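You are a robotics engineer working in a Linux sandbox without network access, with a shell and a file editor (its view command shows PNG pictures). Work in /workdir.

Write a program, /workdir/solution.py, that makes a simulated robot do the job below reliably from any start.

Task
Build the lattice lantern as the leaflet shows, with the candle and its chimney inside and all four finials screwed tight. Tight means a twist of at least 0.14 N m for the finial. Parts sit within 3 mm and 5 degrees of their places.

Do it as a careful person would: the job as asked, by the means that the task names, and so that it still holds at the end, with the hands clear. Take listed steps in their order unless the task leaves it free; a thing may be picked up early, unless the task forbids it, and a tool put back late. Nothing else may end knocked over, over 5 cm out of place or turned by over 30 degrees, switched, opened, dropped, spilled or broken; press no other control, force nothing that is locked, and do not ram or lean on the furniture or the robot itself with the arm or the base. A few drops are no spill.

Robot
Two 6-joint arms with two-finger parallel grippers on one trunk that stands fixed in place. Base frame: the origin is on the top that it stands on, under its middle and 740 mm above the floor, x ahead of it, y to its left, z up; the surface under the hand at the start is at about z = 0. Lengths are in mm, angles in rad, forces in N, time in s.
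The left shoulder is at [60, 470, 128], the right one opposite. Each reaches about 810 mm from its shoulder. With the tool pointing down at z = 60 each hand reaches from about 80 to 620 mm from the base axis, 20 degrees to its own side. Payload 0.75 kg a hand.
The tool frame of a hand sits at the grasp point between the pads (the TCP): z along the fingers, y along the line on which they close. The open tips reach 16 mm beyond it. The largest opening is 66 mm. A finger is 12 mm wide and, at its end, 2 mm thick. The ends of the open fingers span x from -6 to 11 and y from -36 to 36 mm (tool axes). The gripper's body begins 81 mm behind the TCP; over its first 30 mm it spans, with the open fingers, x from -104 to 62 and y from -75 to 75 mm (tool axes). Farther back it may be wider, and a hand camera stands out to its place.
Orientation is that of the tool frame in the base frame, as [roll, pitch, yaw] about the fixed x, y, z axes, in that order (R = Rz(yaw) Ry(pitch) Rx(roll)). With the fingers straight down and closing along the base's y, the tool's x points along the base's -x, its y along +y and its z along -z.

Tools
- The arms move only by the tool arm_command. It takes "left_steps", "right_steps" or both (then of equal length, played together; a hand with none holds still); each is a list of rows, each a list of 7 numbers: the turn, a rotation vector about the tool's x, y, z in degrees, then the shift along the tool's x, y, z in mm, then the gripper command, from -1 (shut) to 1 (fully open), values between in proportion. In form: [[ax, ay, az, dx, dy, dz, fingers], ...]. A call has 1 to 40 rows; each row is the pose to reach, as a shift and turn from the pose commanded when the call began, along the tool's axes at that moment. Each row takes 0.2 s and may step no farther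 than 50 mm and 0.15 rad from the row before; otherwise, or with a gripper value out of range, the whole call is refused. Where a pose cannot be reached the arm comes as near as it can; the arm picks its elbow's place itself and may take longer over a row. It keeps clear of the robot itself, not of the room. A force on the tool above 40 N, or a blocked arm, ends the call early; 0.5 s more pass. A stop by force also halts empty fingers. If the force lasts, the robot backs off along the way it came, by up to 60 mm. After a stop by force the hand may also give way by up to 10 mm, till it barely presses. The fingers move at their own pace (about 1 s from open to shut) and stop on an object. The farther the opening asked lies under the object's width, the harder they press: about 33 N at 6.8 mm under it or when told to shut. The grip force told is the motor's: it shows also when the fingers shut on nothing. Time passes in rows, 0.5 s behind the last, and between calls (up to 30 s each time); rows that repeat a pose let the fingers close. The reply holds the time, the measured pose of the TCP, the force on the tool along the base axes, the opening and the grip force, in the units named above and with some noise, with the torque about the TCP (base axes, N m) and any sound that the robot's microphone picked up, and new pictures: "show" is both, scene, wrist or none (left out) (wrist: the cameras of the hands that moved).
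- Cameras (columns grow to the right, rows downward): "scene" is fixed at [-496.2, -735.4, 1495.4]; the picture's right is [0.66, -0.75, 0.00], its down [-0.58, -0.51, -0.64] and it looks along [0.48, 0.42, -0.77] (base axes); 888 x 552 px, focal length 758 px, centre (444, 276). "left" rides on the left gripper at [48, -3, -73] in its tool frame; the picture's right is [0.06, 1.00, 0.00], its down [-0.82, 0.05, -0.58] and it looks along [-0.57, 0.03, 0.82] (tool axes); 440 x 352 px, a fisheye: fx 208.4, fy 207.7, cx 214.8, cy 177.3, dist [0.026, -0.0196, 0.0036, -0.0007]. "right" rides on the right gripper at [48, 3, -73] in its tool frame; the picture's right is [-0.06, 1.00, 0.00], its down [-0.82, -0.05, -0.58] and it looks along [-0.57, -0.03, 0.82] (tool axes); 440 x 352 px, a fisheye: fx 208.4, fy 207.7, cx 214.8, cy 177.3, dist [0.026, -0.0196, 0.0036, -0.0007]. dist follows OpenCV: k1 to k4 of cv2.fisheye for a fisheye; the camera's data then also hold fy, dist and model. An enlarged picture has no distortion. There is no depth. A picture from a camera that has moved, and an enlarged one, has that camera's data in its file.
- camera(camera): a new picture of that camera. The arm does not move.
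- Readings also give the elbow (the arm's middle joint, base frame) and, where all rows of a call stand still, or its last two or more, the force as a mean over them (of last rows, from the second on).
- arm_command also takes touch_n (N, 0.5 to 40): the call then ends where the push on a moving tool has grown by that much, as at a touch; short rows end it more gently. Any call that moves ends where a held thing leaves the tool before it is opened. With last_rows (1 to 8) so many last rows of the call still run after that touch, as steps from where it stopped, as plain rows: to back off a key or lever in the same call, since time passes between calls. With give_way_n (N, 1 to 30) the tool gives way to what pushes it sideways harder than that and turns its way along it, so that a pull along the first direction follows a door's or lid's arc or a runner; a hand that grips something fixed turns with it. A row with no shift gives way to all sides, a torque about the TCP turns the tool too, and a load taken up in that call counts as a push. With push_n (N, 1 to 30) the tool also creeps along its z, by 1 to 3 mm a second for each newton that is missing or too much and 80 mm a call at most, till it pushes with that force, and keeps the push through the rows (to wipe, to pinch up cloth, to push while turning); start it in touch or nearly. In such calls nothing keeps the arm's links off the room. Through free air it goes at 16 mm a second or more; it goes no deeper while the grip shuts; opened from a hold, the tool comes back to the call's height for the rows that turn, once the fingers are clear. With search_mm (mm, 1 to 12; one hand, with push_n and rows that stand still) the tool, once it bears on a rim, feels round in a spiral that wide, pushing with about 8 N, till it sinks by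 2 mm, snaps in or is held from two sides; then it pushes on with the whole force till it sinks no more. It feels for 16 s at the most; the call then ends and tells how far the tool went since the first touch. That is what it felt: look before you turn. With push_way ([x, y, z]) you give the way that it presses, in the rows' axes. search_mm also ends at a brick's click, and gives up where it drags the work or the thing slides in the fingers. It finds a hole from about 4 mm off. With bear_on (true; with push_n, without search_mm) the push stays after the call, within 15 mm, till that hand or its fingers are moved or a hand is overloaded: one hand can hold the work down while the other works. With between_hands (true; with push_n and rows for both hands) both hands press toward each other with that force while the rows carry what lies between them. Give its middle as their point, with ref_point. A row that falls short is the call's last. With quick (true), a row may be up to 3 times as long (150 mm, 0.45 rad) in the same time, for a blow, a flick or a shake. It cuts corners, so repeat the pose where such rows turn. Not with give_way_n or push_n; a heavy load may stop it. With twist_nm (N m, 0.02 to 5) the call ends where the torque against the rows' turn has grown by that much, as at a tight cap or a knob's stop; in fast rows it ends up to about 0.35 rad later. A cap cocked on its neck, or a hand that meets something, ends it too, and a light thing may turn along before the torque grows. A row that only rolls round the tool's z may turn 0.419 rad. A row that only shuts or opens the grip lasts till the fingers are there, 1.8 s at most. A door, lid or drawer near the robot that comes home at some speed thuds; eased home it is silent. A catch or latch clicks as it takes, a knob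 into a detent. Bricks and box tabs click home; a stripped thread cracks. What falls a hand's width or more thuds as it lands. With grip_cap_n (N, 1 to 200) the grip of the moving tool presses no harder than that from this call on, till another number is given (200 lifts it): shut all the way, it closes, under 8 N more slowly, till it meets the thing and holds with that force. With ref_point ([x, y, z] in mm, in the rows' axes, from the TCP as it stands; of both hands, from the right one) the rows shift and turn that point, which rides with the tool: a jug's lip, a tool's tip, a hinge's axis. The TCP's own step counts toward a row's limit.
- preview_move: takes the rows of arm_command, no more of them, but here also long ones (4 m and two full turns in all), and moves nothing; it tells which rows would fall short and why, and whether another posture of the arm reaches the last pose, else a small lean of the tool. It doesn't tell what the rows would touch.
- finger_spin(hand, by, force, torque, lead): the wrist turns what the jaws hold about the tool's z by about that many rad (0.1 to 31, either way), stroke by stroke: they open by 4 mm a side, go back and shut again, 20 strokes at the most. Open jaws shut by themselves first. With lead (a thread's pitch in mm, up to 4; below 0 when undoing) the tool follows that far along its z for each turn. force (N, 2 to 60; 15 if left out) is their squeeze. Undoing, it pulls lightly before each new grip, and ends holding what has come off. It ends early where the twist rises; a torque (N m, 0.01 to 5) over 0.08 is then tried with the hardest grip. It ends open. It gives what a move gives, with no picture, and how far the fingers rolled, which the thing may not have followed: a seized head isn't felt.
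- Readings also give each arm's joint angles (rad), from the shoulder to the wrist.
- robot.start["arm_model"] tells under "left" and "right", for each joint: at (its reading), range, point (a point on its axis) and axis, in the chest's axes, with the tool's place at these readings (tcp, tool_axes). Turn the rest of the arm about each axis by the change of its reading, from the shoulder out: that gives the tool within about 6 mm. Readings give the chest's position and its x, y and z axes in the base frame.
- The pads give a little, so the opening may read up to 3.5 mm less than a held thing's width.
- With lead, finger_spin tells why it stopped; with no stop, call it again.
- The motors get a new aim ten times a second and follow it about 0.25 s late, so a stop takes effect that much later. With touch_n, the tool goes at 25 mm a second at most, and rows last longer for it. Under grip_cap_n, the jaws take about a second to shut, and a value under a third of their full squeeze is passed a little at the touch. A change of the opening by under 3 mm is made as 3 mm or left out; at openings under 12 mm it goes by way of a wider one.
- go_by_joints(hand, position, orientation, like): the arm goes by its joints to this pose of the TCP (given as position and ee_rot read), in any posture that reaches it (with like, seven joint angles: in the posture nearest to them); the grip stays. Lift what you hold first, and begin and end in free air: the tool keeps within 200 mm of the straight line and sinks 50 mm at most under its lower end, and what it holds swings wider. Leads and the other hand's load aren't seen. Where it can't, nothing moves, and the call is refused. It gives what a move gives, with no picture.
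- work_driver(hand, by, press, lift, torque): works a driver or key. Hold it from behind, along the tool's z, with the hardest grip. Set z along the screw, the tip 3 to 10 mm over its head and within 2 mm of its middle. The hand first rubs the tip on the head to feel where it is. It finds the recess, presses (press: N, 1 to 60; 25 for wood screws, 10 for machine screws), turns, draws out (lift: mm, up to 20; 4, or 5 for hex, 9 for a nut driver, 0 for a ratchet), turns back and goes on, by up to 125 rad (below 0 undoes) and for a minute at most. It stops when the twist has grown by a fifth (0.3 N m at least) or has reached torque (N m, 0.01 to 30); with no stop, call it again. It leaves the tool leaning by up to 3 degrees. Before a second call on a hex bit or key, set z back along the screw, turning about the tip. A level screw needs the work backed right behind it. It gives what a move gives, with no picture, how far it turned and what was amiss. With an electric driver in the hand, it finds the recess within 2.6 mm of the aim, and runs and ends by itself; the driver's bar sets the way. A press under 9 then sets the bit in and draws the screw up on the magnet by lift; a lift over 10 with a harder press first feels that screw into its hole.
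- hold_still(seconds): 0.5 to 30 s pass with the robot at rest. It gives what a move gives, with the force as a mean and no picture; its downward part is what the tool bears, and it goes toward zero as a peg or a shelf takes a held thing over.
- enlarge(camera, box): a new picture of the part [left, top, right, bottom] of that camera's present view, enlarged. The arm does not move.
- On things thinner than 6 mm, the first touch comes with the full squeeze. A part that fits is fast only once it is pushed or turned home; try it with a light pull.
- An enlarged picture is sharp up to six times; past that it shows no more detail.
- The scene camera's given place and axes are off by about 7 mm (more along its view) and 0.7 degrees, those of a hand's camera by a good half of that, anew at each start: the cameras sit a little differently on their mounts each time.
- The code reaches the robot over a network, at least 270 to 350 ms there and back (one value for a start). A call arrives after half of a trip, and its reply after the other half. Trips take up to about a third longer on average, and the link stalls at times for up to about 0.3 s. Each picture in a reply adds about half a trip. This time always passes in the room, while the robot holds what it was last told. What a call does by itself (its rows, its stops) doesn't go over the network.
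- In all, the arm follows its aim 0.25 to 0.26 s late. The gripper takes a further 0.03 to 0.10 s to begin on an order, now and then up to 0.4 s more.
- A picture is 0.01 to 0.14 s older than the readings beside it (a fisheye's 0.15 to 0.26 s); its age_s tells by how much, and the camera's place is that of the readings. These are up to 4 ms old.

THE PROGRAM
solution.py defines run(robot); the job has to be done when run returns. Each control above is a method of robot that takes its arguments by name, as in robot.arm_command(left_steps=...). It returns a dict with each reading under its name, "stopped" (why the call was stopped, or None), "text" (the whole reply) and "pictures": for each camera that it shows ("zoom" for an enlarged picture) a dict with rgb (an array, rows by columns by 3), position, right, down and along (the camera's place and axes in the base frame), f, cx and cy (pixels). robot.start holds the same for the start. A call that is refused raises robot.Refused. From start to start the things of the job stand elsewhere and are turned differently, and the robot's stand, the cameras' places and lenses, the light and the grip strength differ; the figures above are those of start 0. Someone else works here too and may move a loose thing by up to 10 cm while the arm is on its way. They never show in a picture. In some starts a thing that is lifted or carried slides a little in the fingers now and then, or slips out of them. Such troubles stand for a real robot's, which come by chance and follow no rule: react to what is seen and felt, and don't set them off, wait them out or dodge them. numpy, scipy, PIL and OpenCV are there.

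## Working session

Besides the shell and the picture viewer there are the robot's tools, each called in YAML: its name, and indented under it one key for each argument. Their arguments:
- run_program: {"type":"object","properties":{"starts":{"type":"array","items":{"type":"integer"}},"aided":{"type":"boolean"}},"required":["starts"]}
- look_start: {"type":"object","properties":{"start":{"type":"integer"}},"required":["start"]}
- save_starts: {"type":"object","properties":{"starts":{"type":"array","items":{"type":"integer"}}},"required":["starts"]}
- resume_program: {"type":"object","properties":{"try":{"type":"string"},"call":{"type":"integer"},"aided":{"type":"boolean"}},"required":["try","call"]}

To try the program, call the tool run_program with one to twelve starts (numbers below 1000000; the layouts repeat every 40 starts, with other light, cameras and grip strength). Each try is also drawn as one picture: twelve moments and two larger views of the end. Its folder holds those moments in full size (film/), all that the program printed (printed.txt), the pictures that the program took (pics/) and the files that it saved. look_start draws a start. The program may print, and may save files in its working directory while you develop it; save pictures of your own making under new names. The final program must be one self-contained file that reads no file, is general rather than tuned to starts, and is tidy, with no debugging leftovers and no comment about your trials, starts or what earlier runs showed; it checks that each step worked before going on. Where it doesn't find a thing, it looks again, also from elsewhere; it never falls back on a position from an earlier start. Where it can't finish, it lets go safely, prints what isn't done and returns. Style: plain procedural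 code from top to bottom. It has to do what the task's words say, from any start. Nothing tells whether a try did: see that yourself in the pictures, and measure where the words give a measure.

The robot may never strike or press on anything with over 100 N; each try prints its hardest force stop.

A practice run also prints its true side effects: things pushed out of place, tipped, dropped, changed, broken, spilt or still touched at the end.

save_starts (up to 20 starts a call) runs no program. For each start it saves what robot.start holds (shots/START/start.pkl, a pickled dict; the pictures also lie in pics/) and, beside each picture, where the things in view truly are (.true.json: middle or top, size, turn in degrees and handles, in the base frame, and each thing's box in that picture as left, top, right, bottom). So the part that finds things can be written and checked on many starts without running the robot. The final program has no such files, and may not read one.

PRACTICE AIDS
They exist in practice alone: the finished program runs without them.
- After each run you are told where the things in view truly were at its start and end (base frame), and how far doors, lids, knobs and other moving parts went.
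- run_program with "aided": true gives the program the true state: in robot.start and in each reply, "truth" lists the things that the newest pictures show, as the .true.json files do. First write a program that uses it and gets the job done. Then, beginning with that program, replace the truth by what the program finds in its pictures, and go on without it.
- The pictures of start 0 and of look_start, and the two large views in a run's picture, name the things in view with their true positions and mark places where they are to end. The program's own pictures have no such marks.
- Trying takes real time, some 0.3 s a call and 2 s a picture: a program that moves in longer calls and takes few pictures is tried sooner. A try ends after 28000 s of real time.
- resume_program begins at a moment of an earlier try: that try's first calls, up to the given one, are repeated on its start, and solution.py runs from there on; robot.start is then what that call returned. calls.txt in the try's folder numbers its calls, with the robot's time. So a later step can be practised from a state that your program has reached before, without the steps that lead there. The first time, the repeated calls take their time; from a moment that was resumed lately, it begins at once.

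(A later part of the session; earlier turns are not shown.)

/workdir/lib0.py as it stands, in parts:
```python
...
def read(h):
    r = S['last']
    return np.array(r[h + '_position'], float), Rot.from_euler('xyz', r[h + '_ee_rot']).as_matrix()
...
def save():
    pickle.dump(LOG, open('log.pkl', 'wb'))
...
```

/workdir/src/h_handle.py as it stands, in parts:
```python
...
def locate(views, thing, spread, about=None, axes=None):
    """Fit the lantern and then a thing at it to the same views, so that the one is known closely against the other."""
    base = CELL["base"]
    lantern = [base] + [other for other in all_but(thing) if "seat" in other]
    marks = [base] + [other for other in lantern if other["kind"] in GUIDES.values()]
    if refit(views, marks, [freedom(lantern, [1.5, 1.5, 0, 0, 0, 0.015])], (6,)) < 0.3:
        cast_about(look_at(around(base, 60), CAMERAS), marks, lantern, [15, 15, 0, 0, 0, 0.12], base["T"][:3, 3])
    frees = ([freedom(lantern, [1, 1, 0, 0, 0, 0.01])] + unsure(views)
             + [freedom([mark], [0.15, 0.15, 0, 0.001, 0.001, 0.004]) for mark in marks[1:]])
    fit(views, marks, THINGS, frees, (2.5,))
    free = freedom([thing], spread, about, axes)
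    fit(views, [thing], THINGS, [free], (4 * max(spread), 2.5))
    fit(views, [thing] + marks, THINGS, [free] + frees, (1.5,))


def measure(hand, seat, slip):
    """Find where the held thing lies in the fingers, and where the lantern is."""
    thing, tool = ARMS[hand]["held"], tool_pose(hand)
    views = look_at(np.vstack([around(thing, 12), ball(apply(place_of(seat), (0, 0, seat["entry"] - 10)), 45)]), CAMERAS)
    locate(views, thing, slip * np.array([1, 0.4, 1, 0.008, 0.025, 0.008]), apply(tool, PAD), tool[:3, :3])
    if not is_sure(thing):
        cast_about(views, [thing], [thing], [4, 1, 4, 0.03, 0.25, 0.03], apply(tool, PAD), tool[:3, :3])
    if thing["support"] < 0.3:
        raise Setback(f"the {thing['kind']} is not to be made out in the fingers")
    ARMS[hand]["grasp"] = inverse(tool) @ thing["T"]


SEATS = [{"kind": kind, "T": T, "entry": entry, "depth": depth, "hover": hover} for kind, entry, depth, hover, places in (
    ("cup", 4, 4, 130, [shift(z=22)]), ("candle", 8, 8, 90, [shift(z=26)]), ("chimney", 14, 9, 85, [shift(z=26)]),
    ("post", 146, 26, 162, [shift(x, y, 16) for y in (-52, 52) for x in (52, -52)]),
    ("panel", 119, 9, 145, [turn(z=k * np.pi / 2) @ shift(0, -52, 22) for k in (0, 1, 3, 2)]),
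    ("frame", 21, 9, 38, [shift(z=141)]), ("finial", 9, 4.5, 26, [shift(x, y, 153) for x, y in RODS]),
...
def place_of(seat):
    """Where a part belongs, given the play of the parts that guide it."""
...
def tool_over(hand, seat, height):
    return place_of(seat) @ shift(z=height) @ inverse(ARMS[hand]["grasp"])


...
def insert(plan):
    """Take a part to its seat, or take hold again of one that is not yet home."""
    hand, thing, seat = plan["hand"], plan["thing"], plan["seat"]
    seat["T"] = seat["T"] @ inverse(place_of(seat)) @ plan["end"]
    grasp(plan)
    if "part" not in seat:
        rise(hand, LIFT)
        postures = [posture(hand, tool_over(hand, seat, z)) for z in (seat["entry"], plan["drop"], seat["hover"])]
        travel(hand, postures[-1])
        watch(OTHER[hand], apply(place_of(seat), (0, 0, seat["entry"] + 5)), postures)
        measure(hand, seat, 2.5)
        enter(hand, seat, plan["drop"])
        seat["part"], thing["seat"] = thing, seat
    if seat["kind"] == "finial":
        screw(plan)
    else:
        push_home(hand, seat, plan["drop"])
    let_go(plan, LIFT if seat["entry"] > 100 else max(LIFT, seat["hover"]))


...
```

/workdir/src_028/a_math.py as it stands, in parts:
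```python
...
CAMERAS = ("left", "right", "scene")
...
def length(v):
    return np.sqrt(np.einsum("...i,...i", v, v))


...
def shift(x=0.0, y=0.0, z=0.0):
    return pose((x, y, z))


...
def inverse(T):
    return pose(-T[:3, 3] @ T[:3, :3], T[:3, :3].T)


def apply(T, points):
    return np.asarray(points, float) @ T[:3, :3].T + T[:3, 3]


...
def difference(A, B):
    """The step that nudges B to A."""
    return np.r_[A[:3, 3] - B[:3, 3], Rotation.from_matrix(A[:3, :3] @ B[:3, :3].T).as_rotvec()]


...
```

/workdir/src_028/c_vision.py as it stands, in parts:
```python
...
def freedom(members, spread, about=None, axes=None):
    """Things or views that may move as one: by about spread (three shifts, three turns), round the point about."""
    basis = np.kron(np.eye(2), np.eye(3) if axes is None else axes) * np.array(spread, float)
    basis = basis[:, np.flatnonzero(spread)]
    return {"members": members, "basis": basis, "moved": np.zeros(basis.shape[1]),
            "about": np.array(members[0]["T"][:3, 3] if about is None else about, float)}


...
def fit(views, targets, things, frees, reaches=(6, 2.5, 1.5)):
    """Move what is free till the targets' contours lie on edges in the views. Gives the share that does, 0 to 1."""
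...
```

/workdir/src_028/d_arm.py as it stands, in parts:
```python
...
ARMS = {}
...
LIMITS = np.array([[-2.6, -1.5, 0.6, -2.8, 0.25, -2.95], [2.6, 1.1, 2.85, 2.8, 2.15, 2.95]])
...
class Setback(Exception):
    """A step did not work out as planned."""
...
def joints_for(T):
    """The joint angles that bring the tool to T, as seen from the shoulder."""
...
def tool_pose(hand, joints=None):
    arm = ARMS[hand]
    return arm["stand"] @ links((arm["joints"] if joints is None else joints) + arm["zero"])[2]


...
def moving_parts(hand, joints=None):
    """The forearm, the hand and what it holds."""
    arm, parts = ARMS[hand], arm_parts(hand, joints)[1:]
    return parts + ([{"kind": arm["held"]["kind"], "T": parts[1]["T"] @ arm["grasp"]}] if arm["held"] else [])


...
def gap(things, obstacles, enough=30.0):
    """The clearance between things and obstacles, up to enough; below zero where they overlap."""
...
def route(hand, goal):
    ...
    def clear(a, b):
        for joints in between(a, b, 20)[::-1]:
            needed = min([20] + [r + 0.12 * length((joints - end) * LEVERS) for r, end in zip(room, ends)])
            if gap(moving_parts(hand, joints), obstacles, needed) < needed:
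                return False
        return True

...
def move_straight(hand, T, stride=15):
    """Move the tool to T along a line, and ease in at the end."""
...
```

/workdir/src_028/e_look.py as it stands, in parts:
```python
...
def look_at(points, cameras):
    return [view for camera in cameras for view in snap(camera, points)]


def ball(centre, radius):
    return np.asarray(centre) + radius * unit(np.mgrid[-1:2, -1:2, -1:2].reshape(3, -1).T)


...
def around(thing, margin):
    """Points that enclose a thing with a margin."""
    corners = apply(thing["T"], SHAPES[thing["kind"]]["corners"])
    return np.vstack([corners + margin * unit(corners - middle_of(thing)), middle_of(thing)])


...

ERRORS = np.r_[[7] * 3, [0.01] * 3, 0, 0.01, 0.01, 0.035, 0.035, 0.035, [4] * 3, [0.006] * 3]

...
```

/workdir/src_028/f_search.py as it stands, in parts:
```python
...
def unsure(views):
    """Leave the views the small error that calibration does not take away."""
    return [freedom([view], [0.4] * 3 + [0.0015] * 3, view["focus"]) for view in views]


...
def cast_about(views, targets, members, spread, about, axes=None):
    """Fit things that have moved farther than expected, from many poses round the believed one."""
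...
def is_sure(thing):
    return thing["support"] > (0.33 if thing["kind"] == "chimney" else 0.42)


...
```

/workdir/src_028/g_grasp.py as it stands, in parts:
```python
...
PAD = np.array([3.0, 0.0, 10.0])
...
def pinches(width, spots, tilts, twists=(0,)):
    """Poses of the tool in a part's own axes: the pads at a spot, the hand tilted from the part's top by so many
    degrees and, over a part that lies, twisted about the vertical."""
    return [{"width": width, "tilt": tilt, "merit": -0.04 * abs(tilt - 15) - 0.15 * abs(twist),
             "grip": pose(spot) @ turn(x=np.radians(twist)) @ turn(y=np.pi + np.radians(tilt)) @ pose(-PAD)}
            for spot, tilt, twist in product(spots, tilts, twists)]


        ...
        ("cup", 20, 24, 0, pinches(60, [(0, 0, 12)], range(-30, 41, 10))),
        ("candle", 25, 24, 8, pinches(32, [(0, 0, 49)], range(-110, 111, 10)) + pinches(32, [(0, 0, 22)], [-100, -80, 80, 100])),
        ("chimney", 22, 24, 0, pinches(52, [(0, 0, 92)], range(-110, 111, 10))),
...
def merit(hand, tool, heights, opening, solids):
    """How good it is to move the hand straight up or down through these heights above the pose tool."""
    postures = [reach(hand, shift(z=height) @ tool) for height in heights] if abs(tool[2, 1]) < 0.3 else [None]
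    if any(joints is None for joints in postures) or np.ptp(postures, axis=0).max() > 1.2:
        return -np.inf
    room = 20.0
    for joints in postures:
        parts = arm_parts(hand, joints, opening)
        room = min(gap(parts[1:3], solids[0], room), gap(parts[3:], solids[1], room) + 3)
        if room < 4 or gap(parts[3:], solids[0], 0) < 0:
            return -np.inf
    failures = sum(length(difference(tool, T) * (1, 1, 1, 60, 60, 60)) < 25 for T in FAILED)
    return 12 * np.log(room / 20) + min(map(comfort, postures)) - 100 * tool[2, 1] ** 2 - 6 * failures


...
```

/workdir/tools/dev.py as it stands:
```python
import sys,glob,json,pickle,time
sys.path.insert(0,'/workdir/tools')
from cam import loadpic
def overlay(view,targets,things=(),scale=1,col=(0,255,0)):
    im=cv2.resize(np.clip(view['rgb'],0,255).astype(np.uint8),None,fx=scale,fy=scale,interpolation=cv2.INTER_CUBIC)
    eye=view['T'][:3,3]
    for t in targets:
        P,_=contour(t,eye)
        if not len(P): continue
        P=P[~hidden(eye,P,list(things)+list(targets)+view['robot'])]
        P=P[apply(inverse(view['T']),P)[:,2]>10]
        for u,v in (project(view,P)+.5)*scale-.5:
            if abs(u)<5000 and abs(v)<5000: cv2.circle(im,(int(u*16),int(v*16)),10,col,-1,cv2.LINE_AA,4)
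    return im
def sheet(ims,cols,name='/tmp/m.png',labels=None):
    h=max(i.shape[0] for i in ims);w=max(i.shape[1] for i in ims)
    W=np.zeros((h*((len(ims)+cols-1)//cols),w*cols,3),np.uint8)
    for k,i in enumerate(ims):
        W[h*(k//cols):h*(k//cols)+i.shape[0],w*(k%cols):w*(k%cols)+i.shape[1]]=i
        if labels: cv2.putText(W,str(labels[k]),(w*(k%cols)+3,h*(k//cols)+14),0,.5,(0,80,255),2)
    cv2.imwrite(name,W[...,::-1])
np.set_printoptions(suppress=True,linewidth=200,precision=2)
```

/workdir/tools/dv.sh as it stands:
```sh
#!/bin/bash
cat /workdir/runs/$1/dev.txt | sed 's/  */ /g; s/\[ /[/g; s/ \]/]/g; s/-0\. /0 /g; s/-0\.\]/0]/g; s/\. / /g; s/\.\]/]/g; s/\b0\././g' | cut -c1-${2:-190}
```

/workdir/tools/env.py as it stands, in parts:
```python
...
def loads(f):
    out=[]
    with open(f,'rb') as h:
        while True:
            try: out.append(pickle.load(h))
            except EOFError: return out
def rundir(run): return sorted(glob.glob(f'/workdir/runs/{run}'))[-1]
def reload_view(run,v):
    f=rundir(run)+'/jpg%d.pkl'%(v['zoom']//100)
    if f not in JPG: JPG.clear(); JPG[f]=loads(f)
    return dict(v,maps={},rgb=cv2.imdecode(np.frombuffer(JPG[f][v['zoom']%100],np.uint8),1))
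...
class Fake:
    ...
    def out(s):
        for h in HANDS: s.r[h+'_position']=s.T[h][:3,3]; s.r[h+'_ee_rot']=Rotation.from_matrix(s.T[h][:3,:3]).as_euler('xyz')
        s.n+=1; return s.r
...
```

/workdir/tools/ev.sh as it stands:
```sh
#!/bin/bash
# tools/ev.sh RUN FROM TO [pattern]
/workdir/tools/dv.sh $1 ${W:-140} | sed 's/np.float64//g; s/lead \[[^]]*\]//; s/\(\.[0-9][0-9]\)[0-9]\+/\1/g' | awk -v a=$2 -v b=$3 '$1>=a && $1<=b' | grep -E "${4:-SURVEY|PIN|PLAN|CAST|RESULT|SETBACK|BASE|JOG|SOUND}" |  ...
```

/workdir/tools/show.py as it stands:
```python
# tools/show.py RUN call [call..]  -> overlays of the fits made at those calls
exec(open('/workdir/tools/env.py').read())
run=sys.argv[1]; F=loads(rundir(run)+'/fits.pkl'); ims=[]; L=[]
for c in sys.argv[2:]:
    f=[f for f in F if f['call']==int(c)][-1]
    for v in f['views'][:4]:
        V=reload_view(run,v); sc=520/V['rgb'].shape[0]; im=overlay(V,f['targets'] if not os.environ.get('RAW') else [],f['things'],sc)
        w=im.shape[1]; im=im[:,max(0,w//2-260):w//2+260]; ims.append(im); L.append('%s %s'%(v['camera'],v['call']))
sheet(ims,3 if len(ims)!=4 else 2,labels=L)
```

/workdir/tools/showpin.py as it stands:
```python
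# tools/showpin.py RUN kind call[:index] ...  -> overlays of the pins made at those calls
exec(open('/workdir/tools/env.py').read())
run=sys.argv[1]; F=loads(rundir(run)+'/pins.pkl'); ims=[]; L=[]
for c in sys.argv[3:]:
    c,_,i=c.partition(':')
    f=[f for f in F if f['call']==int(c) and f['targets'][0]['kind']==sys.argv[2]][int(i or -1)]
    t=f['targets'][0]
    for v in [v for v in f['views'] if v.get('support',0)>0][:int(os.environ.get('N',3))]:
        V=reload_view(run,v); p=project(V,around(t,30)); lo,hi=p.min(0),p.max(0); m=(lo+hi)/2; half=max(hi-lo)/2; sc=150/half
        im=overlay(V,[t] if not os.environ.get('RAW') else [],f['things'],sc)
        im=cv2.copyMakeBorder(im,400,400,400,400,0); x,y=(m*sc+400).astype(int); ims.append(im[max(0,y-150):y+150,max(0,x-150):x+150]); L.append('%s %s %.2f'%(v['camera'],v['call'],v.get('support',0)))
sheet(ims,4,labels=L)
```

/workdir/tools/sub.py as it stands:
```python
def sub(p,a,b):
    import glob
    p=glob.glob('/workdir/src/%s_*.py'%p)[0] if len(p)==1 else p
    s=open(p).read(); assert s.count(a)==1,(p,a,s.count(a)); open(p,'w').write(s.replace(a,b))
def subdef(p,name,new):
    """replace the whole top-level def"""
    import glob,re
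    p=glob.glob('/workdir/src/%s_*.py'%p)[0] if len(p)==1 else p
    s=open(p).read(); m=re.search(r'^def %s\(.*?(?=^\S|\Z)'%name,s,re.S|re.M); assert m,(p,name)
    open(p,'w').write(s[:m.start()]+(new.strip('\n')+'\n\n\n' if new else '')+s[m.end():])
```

View /tmp/m.png

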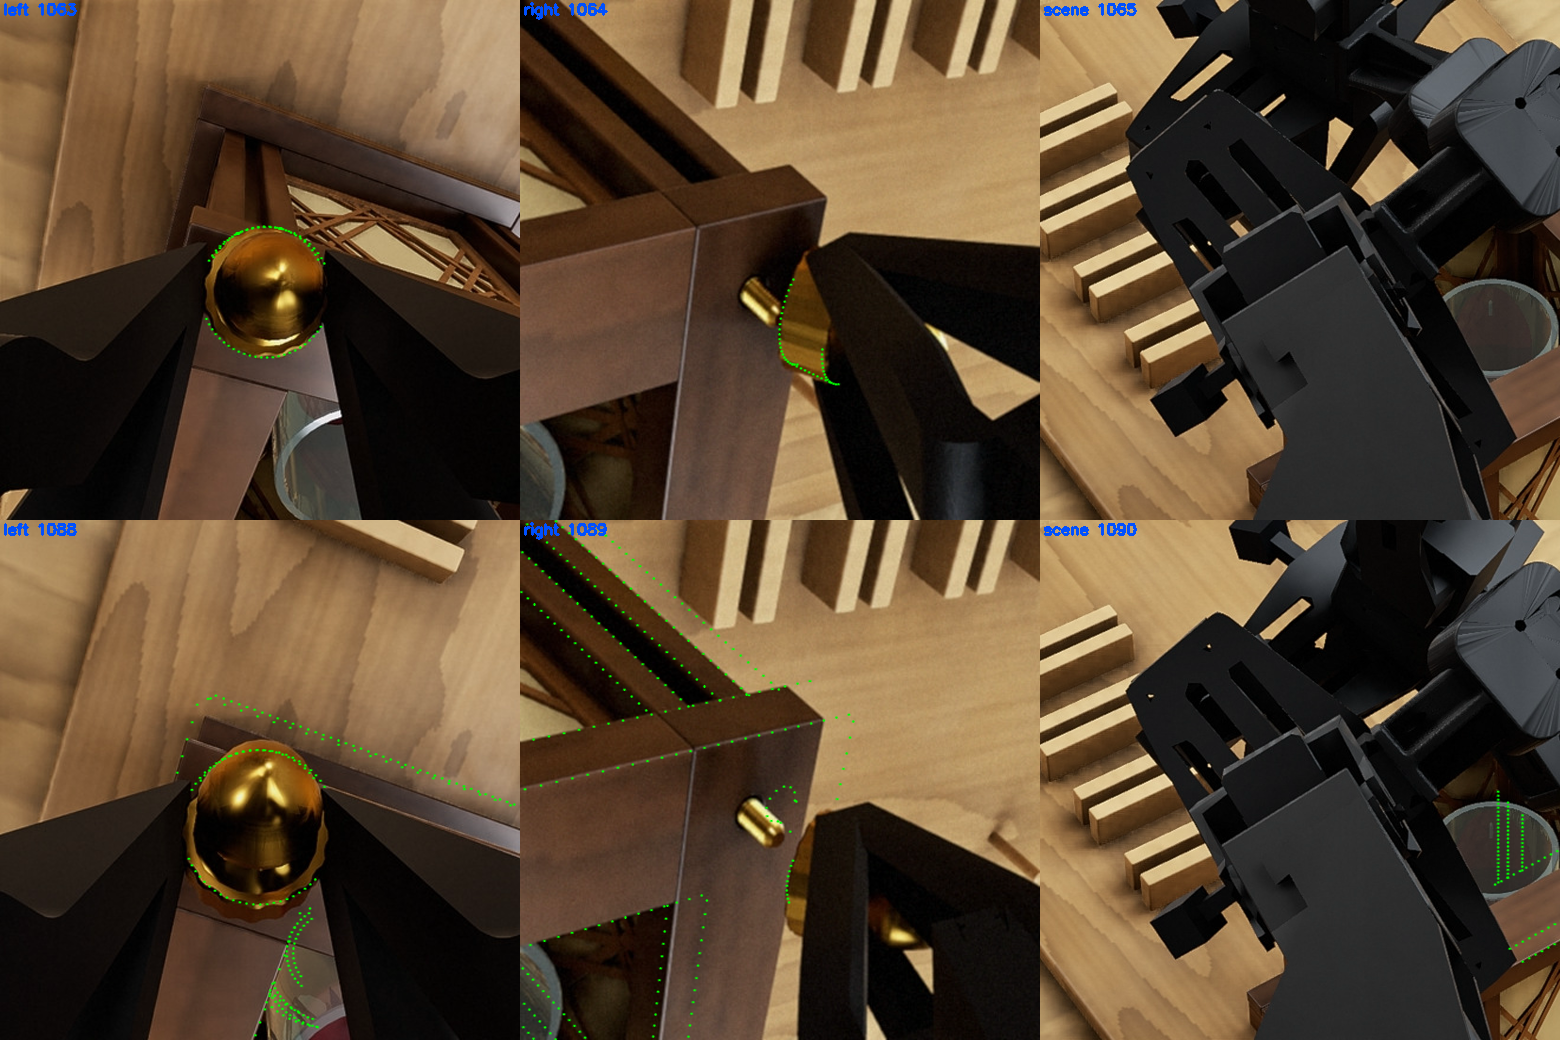

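```bash
cd /workdir && python3 tools/stats.py 029; for s in 62 63; do c=$(grep "does not reach" runs/029_start$s/dev.txt | head -1 | cut -d' ' -f1); echo == $s; tools/ev.sh 029_start$s $((c-45)) $((c+22)) "PLAN|SETBACK|CAST|RESULT|fit|twist|PIN" | cut -c1-125 | tail -12; done; echo == 74;  tools/ev.sh 029_start74 560 790 "PLAN|SETBACK|CAST|RESULT|fit|PIN" | cut -c1-125
```

```text
029_start62 jogs 1 tw .36 .32 .30 .26 [8, 8, 8, 8] maxF 32@1461 fini.64
029_start63 jogs 2 tw .27 .29 .27 .25 [8, 8, 8, 8] maxF 33@1250 base.52 pane.62 pane.67
029_start64 jogs 2 tw .29 .25 .24 .29 [8, 10, 8, 8] maxF 31@583 base.59 base.59
029_start66 jogs 2 tw .25 .27 [8, 9] maxF 38@946 fini.56 fini.13
029_start67 jogs 2 tw .29 .29 .32 .28 [8, 8, 8, 8] maxF 32@634
029_start68 jogs 0 tw [] maxF 25@279
029_start70 jogs 3 tw .30 .32 .30 .28 [8, 8, 8, 8] maxF 34@994
029_start71 jogs 1 tw .27 .27 .29 .30 [8, 8, 8, 8] maxF 30@634
029_start72 jogs 2 tw .29 .28 .28 .30 [8, 8, 8, 8] maxF 30@1203
029_start73 jogs 1 tw .29 .34 .24 .24 [8, 8, 8, 8] maxF 31@518
029_start74 jogs 1 tw .27 .29 .28 [8, 8, 8] maxF 32@1019
029_start75 jogs 0 tw [] maxF 27@163
cup [(2, 11), (3, 1)]
candle [(2, 9), (3, 1)]
chimney [(2, 7), (3, 3)]
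post [(2, 34), (3, 4), (4, 2)]
panel [(0, 3), (1, 1), (2, 32), (3, 5), (4, 2), (5, 2), (8, 1)]
frame [(2, 10)]
finial [(-1, 7), (1, 35), (2, 1), (3, 1)]
hood [(-1, 1), (2, 8)]
cup max xy 0.7 z -0.1..0.3 lean 0.3 sup 0.62
candle max xy 0.7 z -1.2..-0.5 lean 0.6 sup 0.59
chimney max xy 2.6 z -0.6..0.5 lean 0.8 sup 0.44
post max xy 1.6 z -0.5..0.5 lean 0.5 sup 0.54
panel max xy 2.8 z -0.4..0.5 lean 1.1 sup 0.57
frame max xy 1.1 z -0.1..0.2 lean 0.2 sup 0.63
finial max xy 0.7 z -0.4..0.5 lean 0.6 sup 0.51
hood max xy 0.8 z 0.3..0.6 lean 0.4 sup 0.62
== 62
609 fit panel .55 base .51 | l607 .53 r608 .56 s609 .62 | [0 -.2 .8 -2.4 -.5 .1] [0 .1 0 0 0 .1]
614 fit panel .57 base .53 | l612 .55 r613 .55 s614 .62 | [-.1 .1 -.2 -.5 -.1 .1] [.1 .2 0 0 0 .1]
629 fit panel .57 base .53 | l627 .57 r628 .55 s629 .62 | [0 .6 -.3 -3.4 -.1 -.2] [0 .1 0 0 0 0]
634 fit panel .58 base .50 | l632 .57 r633 .56 s634 .62 | [-.1 0 .2 -.1 -.1 .1] [.1 0 0 0 0 -.1]
649 fit panel .66 base .53 | l647 .55 r648 .61 s649 .66 | [.2 -.1 -7.6 -4.4 .3 -.3] [0 .1 0 0 0 .1]
650 SETBACK the left hand does not reach that far
662 PIN panel [240 257 71] by [0 4 -1] lean 0 sc .00 s .64
662 PLAN panel left tilt 40 w 5 drop 0 merit -13 [241 258 12] lean 0 seat
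666 fit panel .61 | l665 .59 s666 .61 | [-.3 -1.2 -.1 -.7 .1 -.1] [0 -.1 0 0 0 0]
== 63
701 PLAN panel left tilt 20 w 5 drop 0 merit -7 [244 156 12] lean 0 seat
705 fit panel .67 | l704 .70 s705 .63 | [0 1.5 .1 .8 -.1 0] [0 -.1 0 0 0 0]
717 fit panel .51 base .49 | l715 .49 r716 .47 s717 .58 | [1.3 -.2 -3.1 .5 -4.9 -.1] [0 .1 0 0 0 0]
724 CAST base .17 -> .52 [7.2 5.3 0 0 0 -6.5]
724 fit panel .20 base .42 | l719 .39 r720 .30 s721 .48 | [-.4 .2 .6 .4 1.1 -.3] [0 -.1 0 0 0 .1]
724 CAST panel .20 -> .62 [37.7 5.7 -1.6 2.6 -19 .8]
739 fit panel .19 base .43 | l737 .41 r738 .26 s739 .45 | [1.8 -.6 -1.6 .8 .8 0] [0 .1 0 0 0 0]
739 CAST panel .19 -> .67 [43.8 -13.4 12.2 -7.5 -23.7 1.3]
740 SETBACK the left hand does not reach that far
753 PIN panel [252 154 72] by [4 -3 -3] lean 1 sc .00 s .66
753 PLAN panel left tilt -20 w 5 drop 0 merit -7 [253 155 13] lean 1 seat
757 fit panel .62 | l756 .64 s757 .59 | [-1.6 1.1 -.3 .3 1.2 1.1] [-.1 -.2 0 0 0 0]
== 74
561 fit post .64 base .58 | l559 .65 r560 .59 s561 .61 | [.3 .5 -2 0 0 -.5] [0 0 0 0 0 0]
561 fit post .64 base .59 | l559 .66 r560 .59 s561 .61 | [.7 -1.1 7.2 -.3 .1 -.1] [0 .1 0 0 0 0]
561 RESULT post True [.4 -.4 -.1 0 0 -.4] .64
561 PLAN panel left tilt -70 w 5 drop 20 merit -34 [288 156 12] lean 0 seat
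566 fit panel .67 | l565 .73 s566 .62 | [-.6 -1.1 0 -.5 .3 .1] [0 0 0 0 0 0]
576 fit panel .60 base .45 | l574 .68 r575 .44 s576 .62 | [-1.4 -1 1.3 .3 -1 -1.2] [.1 -.2 0 0 0 0]
580 fit panel .64 base .47 | l578 .69 r579 .46 s580 .62 | [.6 0 -.1 -.1 .3 0] [0 0 0 0 0 0]
592 fit panel .59 base .46 | l590 .67 r591 .44 s592 .61 | [-.2 -.1 .1 .3 -1.6 -.1] [-.1 -.1 0 0 0 0]
597 fit panel .58 base .46 | l595 .67 r596 .43 s597 .62 | [0 0 0 -.1 0 0] [0 0 0 0 0 0]
612 fit panel .56 base .47 | l610 .69 r611 .42 s612 .61 | [-1.2 -.5 1 .7 -2.4 -.2] [0 .2 0 0 0 0]
617 fit panel .57 base .47 | l615 .67 r616 .43 s617 .62 | [.4 .1 -.8 -.5 .1 .1] [0 -.1 0 0 0 0]
632 fit panel .58 base .46 | l630 .68 r631 .43 s632 .62 | [.4 .2 .2 -.1 -1.3 .1] [0 0 0 0 0 0]
637 fit panel .59 base .47 | l635 .69 r636 .44 s637 .62 | [-.2 .1 -.1 -.1 0 0] [0 -.1 0 0 0 0]
652 fit panel .56 base .47 | l650 .66 r651 .42 s652 .61 | [-.6 -.4 1 .4 -.1 -.1] [0 0 0 0 0 -.1]
657 fit panel .56 base .47 | l655 .69 r656 .42 s657 .62 | [-.2 0 -.2 -.2 -.2 -.1] [0 .1 0 0 0 0]
667 fit panel .50 base .46 | l665 .69 r666 .41 s667 .59 | [-2 -1.2 2.1 1 -2.2 -.8] [0 .2 0 0 0 .1]
672 fit panel .53 base .46 | l670 .67 r671 .40 s672 .61 | [.2 .1 -.4 -.7 2 .2] [0 -.1 0 0 0 0]
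684 fit panel .50 base .47 | l682 .67 r683 .41 s684 .61 | [-.3 -.2 .4 .2 -.6 0] [0 0 0 0 0 0]
689 fit panel .52 base .47 | l687 .64 r688 .41 s689 .61 | [.5 .1 -.1 -.4 -.1 .1] [0 -.1 0 0 0 0]
704 fit panel .53 base .48 | l702 .67 r703 .42 s704 .61 | [.1 .1 -.1 .2 -4.1 .1] [0 -.1 0 0 0 0]
709 fit panel .53 base .48 | l707 .67 r708 .40 s709 .61 | [-.3 .1 0 -.1 1.9 .1] [-.1 -.3 0 0 0 0]
724 fit panel .51 base .49 | l722 .69 r723 .40 s724 .61 | [-.4 -.3 .4 .2 -.8 -.1] [.2 .4 0 0 0 0]
725 SETBACK the panel does not go in
736 PIN panel [290 170 71] by [1 14 -6] lean 2 sc .00 s .42
748 PIN panel [285 164 71] by [-1 3 0] lean 0 sc .16 s .52
753 PIN panel [286 164 71] by [2 -1 0] lean 1 sc .18 s .54
753 PLAN panel left tilt 70 w 5 drop 30 merit -36 [288 247 12] lean 0 seat
756 fit panel .69 | l755 .73 s756 .64 | [.2 .1 -.2 -.1 .2 .2] [0 -.2 0 0 0 0]
765 fit panel .60 base .44 | l763 .52 r764 .52 s765 .63 | [-.3 .4 .2 .1 -.3 .2] [0 .3 0 0 0 0]
769 fit panel .60 base .47 | l767 .54 r768 .53 s769 .62 | [0 0 0 0 -.1 0] [0 0 0 0 0 0]
780 fit panel .59 base .47 | l778 .51 r779 .52 s780 .61 | [-.1 -.2 -.3 0 0 0] [0 .1 0 0 0 0]
```

```bash
cd /workdir && tools/ev.sh 029_start63 705 722 . | cut -c1-120; python3 tools/show.py 029_start63 717 724
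```

```text
705 fit panel .67 | l704 .70 s705 .63 | [0 1.5 .1 .8 -.1 0] [0 -.1 0 0 0 0]
706 move_ -> [-.5 -.2 1.5 0 .2 -.4] z 140.5  Fz 5
707 move_ -> [-.2 .9 .8 .1 .2 0] z 124.2  Fz 5
708 servo [-.2 .7 .5] z 123.5
709 servo [-.7 -.1 .5] z 123.5
710 servo [-.6 -.4 1] z 123.0
711 fingers left [0 33] 3.8 30.1 z 131.4
712 move_ -> [-.7 1.1 -.3 .3 .2 0] z 57.4  Fz -8
717 fit panel .51 base .49 | l715 .49 r716 .47 s717 .58 | [1.3 -.2 -3.1 .5 -4.9 -.1] [0 .1 0 0 0 0]
718 move_ -> [8 3.3 -3 .8 -.1 .7] z 163.0  Fz 12
```

View /tmp/m.png

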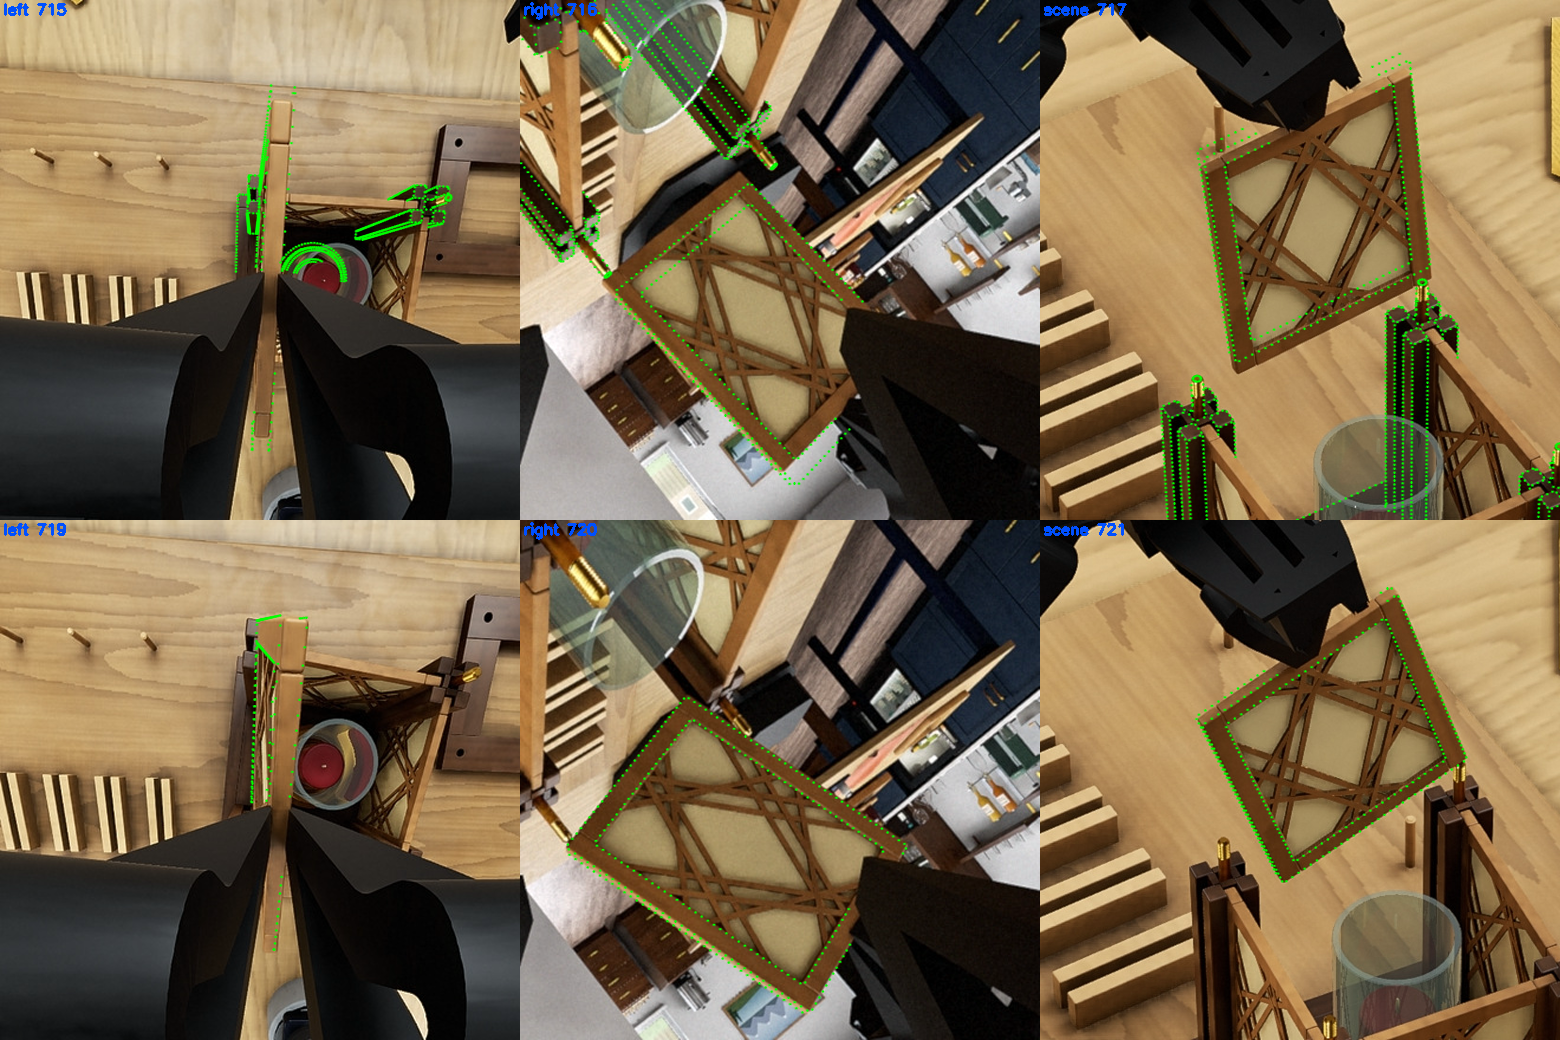

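```bash
cd /workdir && tools/ev.sh 029_start74 597 612 . | cut -c1-100; tools/ev.sh 029_start74 725 736 . | cut -c1-100; python3 tools/show.py 029_start74 612; cp /tmp/m.png /tmp/m1.png; N=4 python3 tools/showpin.py 029_start74 panel 753;  python3 -c "
from PIL import Image
a,b=Image.open('/tmp/m1.png'),Image.open('/tmp/m.png'); c=Image.new('RGB',(max(a.width,b.width),a.height+b.height)); c.paste(a,(0,0)); c.paste(b,(0,a.height)); c.save('/tmp/m.png'); print(c.size)"; grep -h "PLAN panel" runs/02[89]_*/dev.txt | awk '{print $6,$10}' | sort | uniq -c | sort -k2 -n | tr -s ' \n' ' '
```

```text
597 fit panel .58 base .46 | l595 .67 r596 .43 s597 .62 | [0 0 0 -.1 0 0] [0 0 0 0 0 0]
598 servo [.7 .7 -1.4] z 157.4
599 servo [.6 -.2 .6] z 155.4
600 servo [.5 -.5 .9] z 155.1
601 servo [.5 -.7 .9] z 155.1
602 servo [-.4 0 1.1] z 154.9
603 servo [-.8 -.2 -2.6] z 155.6
604 servo [-1.5 -.1 -2.3] z 154.0
605 servo [-1.2 .5 -4] z 154.0
606 servo [-1.1 .5 -4.2] z 154.1
607 servo [-1.2 .8 -3.9] z 154.0
608 sway -> [-1.7 -.8 -7.2 .8 .3 .1] z 154.2  Fz 3
609 sway -> [0 1.5 -6.2 .3 .3 .2] z 153.2  Fz 1
612 fit panel .56 base .47 | l610 .69 r611 .42 s612 .61 | [-1.2 -.5 1 .7 -2.4 -.2] [0 .2 0 0 0 0]
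725 move_ -> [1.8 .4 6.4 -.4 -.8 .2] z 160.6  Fz -9
725 SETBACK the panel does not go in
728 move_ -> [1.9 -.1 -.4 .1 -.4 0] z 34.5  Fz 6
729 servo [-.1 -.2 -1.5] z 33.6
730 move_ -> [-1.8 .1 -5.8 0 .5 .6] z 17.8  Fz 11
731 servo [-.5 .3 -5.6] z 124.8
733 fingers left [13] 12.9 .1 z 131.6
734 move_ -> [1 -.2 -.9 .6 -.2 .2] z 169.9  Fz -9
736 PIN panel [290 170 71] by [1 14 -6] lean 2 sc .00 s .42
(1560, 820)
 12 -70 20 2 -40 0 7 -20 0 1 0 0 5 10 0 1 20 10 34 20 0 32 30 0 1 40 0 10 60 20 1 70 30 
```

View /tmp/m.png

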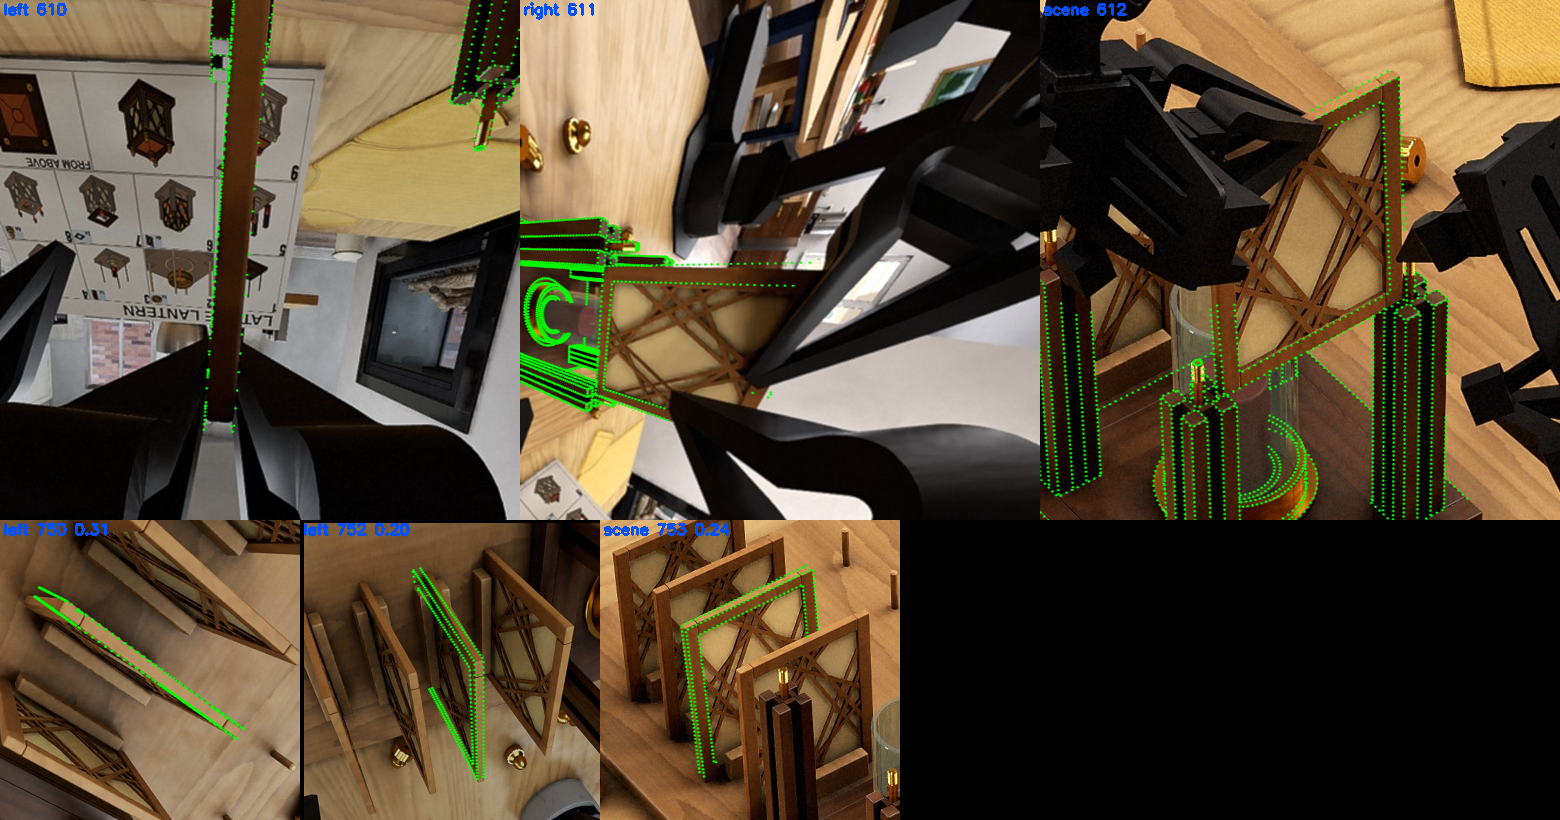

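```bash
cd /workdir && cat > /tmp/t.py <<'E'
exec(open('/workdir/tools/env.py').read())
for run in sys.argv[1:]:
    F=[f for f in loads(rundir(run)+'/fits.pkl') if len(f['targets'])>1 and f['targets'][1]['kind']=='base']; out=[]
    for f in F[::3]:
        V=[reload_view(run,v) for v in f['views']]
        for v in V: v['T']=v['believed']
        marks=f['targets'][1:]; th=[t for t in f['things'] if not any(t['kind']==m['kind'] and np.allclose(t['T'],m['T']) for m in marks)]
        out.append((round(fit(V,marks,th,[freedom(marks,[1.5,1.5,0,0,0,.015])]+unsure(V),(6,)),2),f['call'],f['targets'][0]['kind'][:3]))
    out.sort(); print(run,'med %.2f'%out[len(out)//2][0],*['%.2f@%d%s'%o for o in out[:6]],flush=True)
E
(python3 /tmp/t.py 029_start66 029_start74 029_start63 029_start64 028_start44 028_start50 & python3 /tmp/t.py 029_start62 029_start70 029_start71 028_start55 028_start58 028_start61; wait)
```

```text
029_start66 med 0.58 0.33@1056fin 0.34@1070fin 0.35@1101fin 0.52@794fin 0.52@847fin 0.53@436pos
029_start62 med 0.59 0.49@1028fin 0.49@1288fin 0.49@1348fin 0.50@1002fin 0.50@1318fin 0.51@891pan
029_start74 med 0.57 0.49@972pan 0.50@950pan 0.52@818pan 0.52@930pan 0.52@1333fin 0.53@1073fin
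029_start70 med 0.59 0.50@425pos 0.50@715fra 0.50@800fin 0.50@829fin 0.50@855fin 0.52@648pan
029_start63 med 0.61 0.51@453pos 0.52@1169fin 0.53@717pan 0.53@1198fin 0.54@928fin 0.55@904fin
029_start71 med 0.59 0.46@886fin 0.47@771pan 0.48@917fin 0.49@993fin 0.49@1013fin 0.50@638pan
029_start64 med 0.60 0.43@1034fin 0.44@1010fin 0.45@1084fin 0.46@914fin 0.47@888fin 0.52@756pan
028_start55 med 0.61 0.54@739pan 0.54@832fra 0.55@760pan 0.55@795pan 0.56@476pos 0.56@949fin
028_start44 med 0.60 0.54@795pan 0.54@926fra 0.54@943fra 0.55@817pan 0.55@904pan 0.55@1282fin
028_start58 med 0.59 0.46@737pan 0.48@786fra 0.49@765fra 0.50@483pos 0.52@638pan 0.53@669pan
028_start50 med 0.59 0.50@931fin 0.51@957fin 0.52@1050fin 0.53@489pos 0.53@792pan 0.53@818pan
028_start61 med 0.59 0.52@386pos 0.52@888fin 0.52@906fin 0.53@1271fin 0.54@771fra 0.54@791fra
```

```bash
cd /workdir && python3 - <<'E'
exec(open('tools/sub.py').read())
# 1 shoulder singularity
subdef('d','reach','''
def overhead(joints):
    """Whether the wrist is so nearly above the shoulder that the arm might swing over backwards."""
    return 305.85 * np.sin(joints[1] + 0.19595) + 300 * np.sin(joints[1] + joints[2]) < 80


def reach(hand, T, slack=0.0):
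    """The joint readings at which the tool truly is at T, or None where it cannot get there."""
    joints = joints_for(inverse(ARMS[hand]["stand"]) @ T) - ARMS[hand]["zero"]
    slack = slack * np.array([1, 1, 3, 2, 0.5, 1.3])
    return None if overhead(joints) or np.any((joints < LIMITS[0] - slack) | (joints > LIMITS[1] + slack)) else joints
''')
sub('d','''            if gap(moving_parts(hand, joints), obstacles, needed) < needed:''','''            if overhead(joints) or gap(moving_parts(hand, joints), obstacles, needed) < needed:''')
# 2 overhang
sub('g','''            return -np.inf
    failures =''','''            return -np.inf
    if room < 20 and gap([dict(parts[2], T=shift(z=z) @ parts[2]["T"]) for z in (30, 60, 90)], solids[1], 4) < 4:
        return -np.inf
    failures =''')
# 3
sub('h','''(6,)) < 0.3:''','''(6,)) < 0.43:''')
# 4
subdef('h','measure','''
def measure(hand, seat, slip):
    """Find where the held thing lies in the fingers, and where the lantern is."""
    thing, tool = ARMS[hand]["held"], tool_pose(hand)
    views = look_at(np.vstack([around(thing, 12), ball(apply(place_of(seat), (0, 0, seat["entry"] - 10)), 45)]), CAMERAS)
    spread, pivot = np.array([1, 0.4, 1, 0.008, 0.025, 0.008]), (apply(tool, PAD), tool[:3, :3])
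    locate(views, thing, slip * spread, *pivot)
    if not is_sure(thing) or thing["kind"] == "panel":  # the edges of a panel's rails are easily taken for each other
        cast_about(views, [thing], [thing], [4, 1, 4, 0.03, 0.06 if is_sure(thing) else 0.25, 0.03], *pivot)
        locate(views, thing, spread, *pivot)
    if thing["support"] < 0.3:
        raise Setback(f"the {thing['kind']} is not to be made out in the fingers")
    ARMS[hand]["grasp"] = inverse(tool) @ thing["T"]
''')
sub('h','''("panel", 119, 9, 145,''','''("panel", 119, 9, 155,''')
sub('h','''        measure(hand, seat, 2.5)
''','''        measure(hand, seat, 2.5)
        if length(difference(thing["T"], place_of(seat))[:2]) > 4:
            move_straight(hand, tool_over(hand, seat, seat["hover"] - 5), 8)
''')
# 5
sub('e','''ERRORS = np.r_[[7] * 3, [0.01] * 3, 0,''','''ERRORS = np.r_[1, 7, 7, 0.01, 0.01, 0.015, 0,''')
sub('g','''range(-110, 111, 10)) + pinches(32, [(0, 0, 22)], [-100, -80, 80, 100])),''','''range(-110, 111, 10)) + pinches(32, [(0, 0, 20)], [70, 90, 110])
         + pinches(32, [(0, 0, 20)], [-70, -90, -110])
         + pinches(60, [(8, y, 30) for y in (0, -7, 7)], [55, 70, 90, 110, 125], [90, -90])),''')
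E
tools/ev.sh 029_start64 0 2000 "CAST base" | tail -2;  c=$(tools/ev.sh 029_start64 100 2000 "CAST base" | head -1 | cut -d' ' -f1); tools/ev.sh 029_start64 $((c-32)) $((c+30)) . | grep -v servo | cut -c1-120
```

```text
1064 CAST base .05 -> .59 [5.5 4.3 0 0 0 -11]
1084 CAST base .23 -> .59 [.8 7 0 0 0 -4.5]
1034 fit finial .42 base .33 | l1033 .43 s1034 .00 | [-.1 .1 1.1 0 0 0] [.1 -.1 0 0 0 0]
1039 fingers left [0 33] 19.6 23.4 z 185.6
1040 twist False 1 .05 j 2.74 base [282.6 1.3] -1.0
1041 fingers left [34] 33.5 .0 z 185.0
1044 fit finial .47 base .33 | l1043 .44 s1044 .00 | [.1 .1 .2 0 0 0] [-.1 0 0 0 0 0]
1049 fingers left [0 33] 19.6 22.5 z 186.8
1050 STOPPED stopped in row 15 (left hand): the held thing left the tool; the commanded pose is now the measured one
1050 SETBACK stopped in row 15 (left hand): the held thing left the tool; the commanded pose is now the measured one
1056 twist False 7 .05 j -.72 base [283 2.2] -.8
1057 fingers left [34] 34.0 .1 z 187.0
1064 CAST base .05 -> .59 [5.5 4.3 0 0 0 -11]
1064 fit finial .10 base .21 | l1060 .31 s1061 .00 | [.2 0 .8 0 0 0] [-.4 -.4 0 0 0 -.1]
1069 fingers left [0 33] 19.6 23.1 z 184.5
1070 STOPPED stopped in row 3 (left hand): the held thing left the tool; the commanded pose is now the measured one
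1070 SETBACK stopped in row 3 (left hand): the held thing left the tool; the commanded pose is now the measured one
1076 twist False 7 .01 j -2.27 base [290.2 7.7] -11.3
1077 fingers left [34] 34.0 .1 z 185.7
1084 CAST base .23 -> .59 [.8 7 0 0 0 -4.5]
1084 fit finial .13 base .41 | l1080 .42 s1081 .00 | [0 0 -.3 0 0 0] [-.5 0 0 0 0 -.2]
1088 fingers left [0 33] 20.2 23.2 z 185.7
1089 STOPPED stopped in row 4 (left hand): the torque grew by the amount asked; the commanded pose is now the measured o
1091 twist True 3 .25 j -2.51 base [288.7 17.9] -15.6
1093 fingers left [29] 29.6 .0 z 185.8
1094 move_ -> [-1.1 1.1 -6 .9 .4 -.1] z 226.7  Fz -7
```

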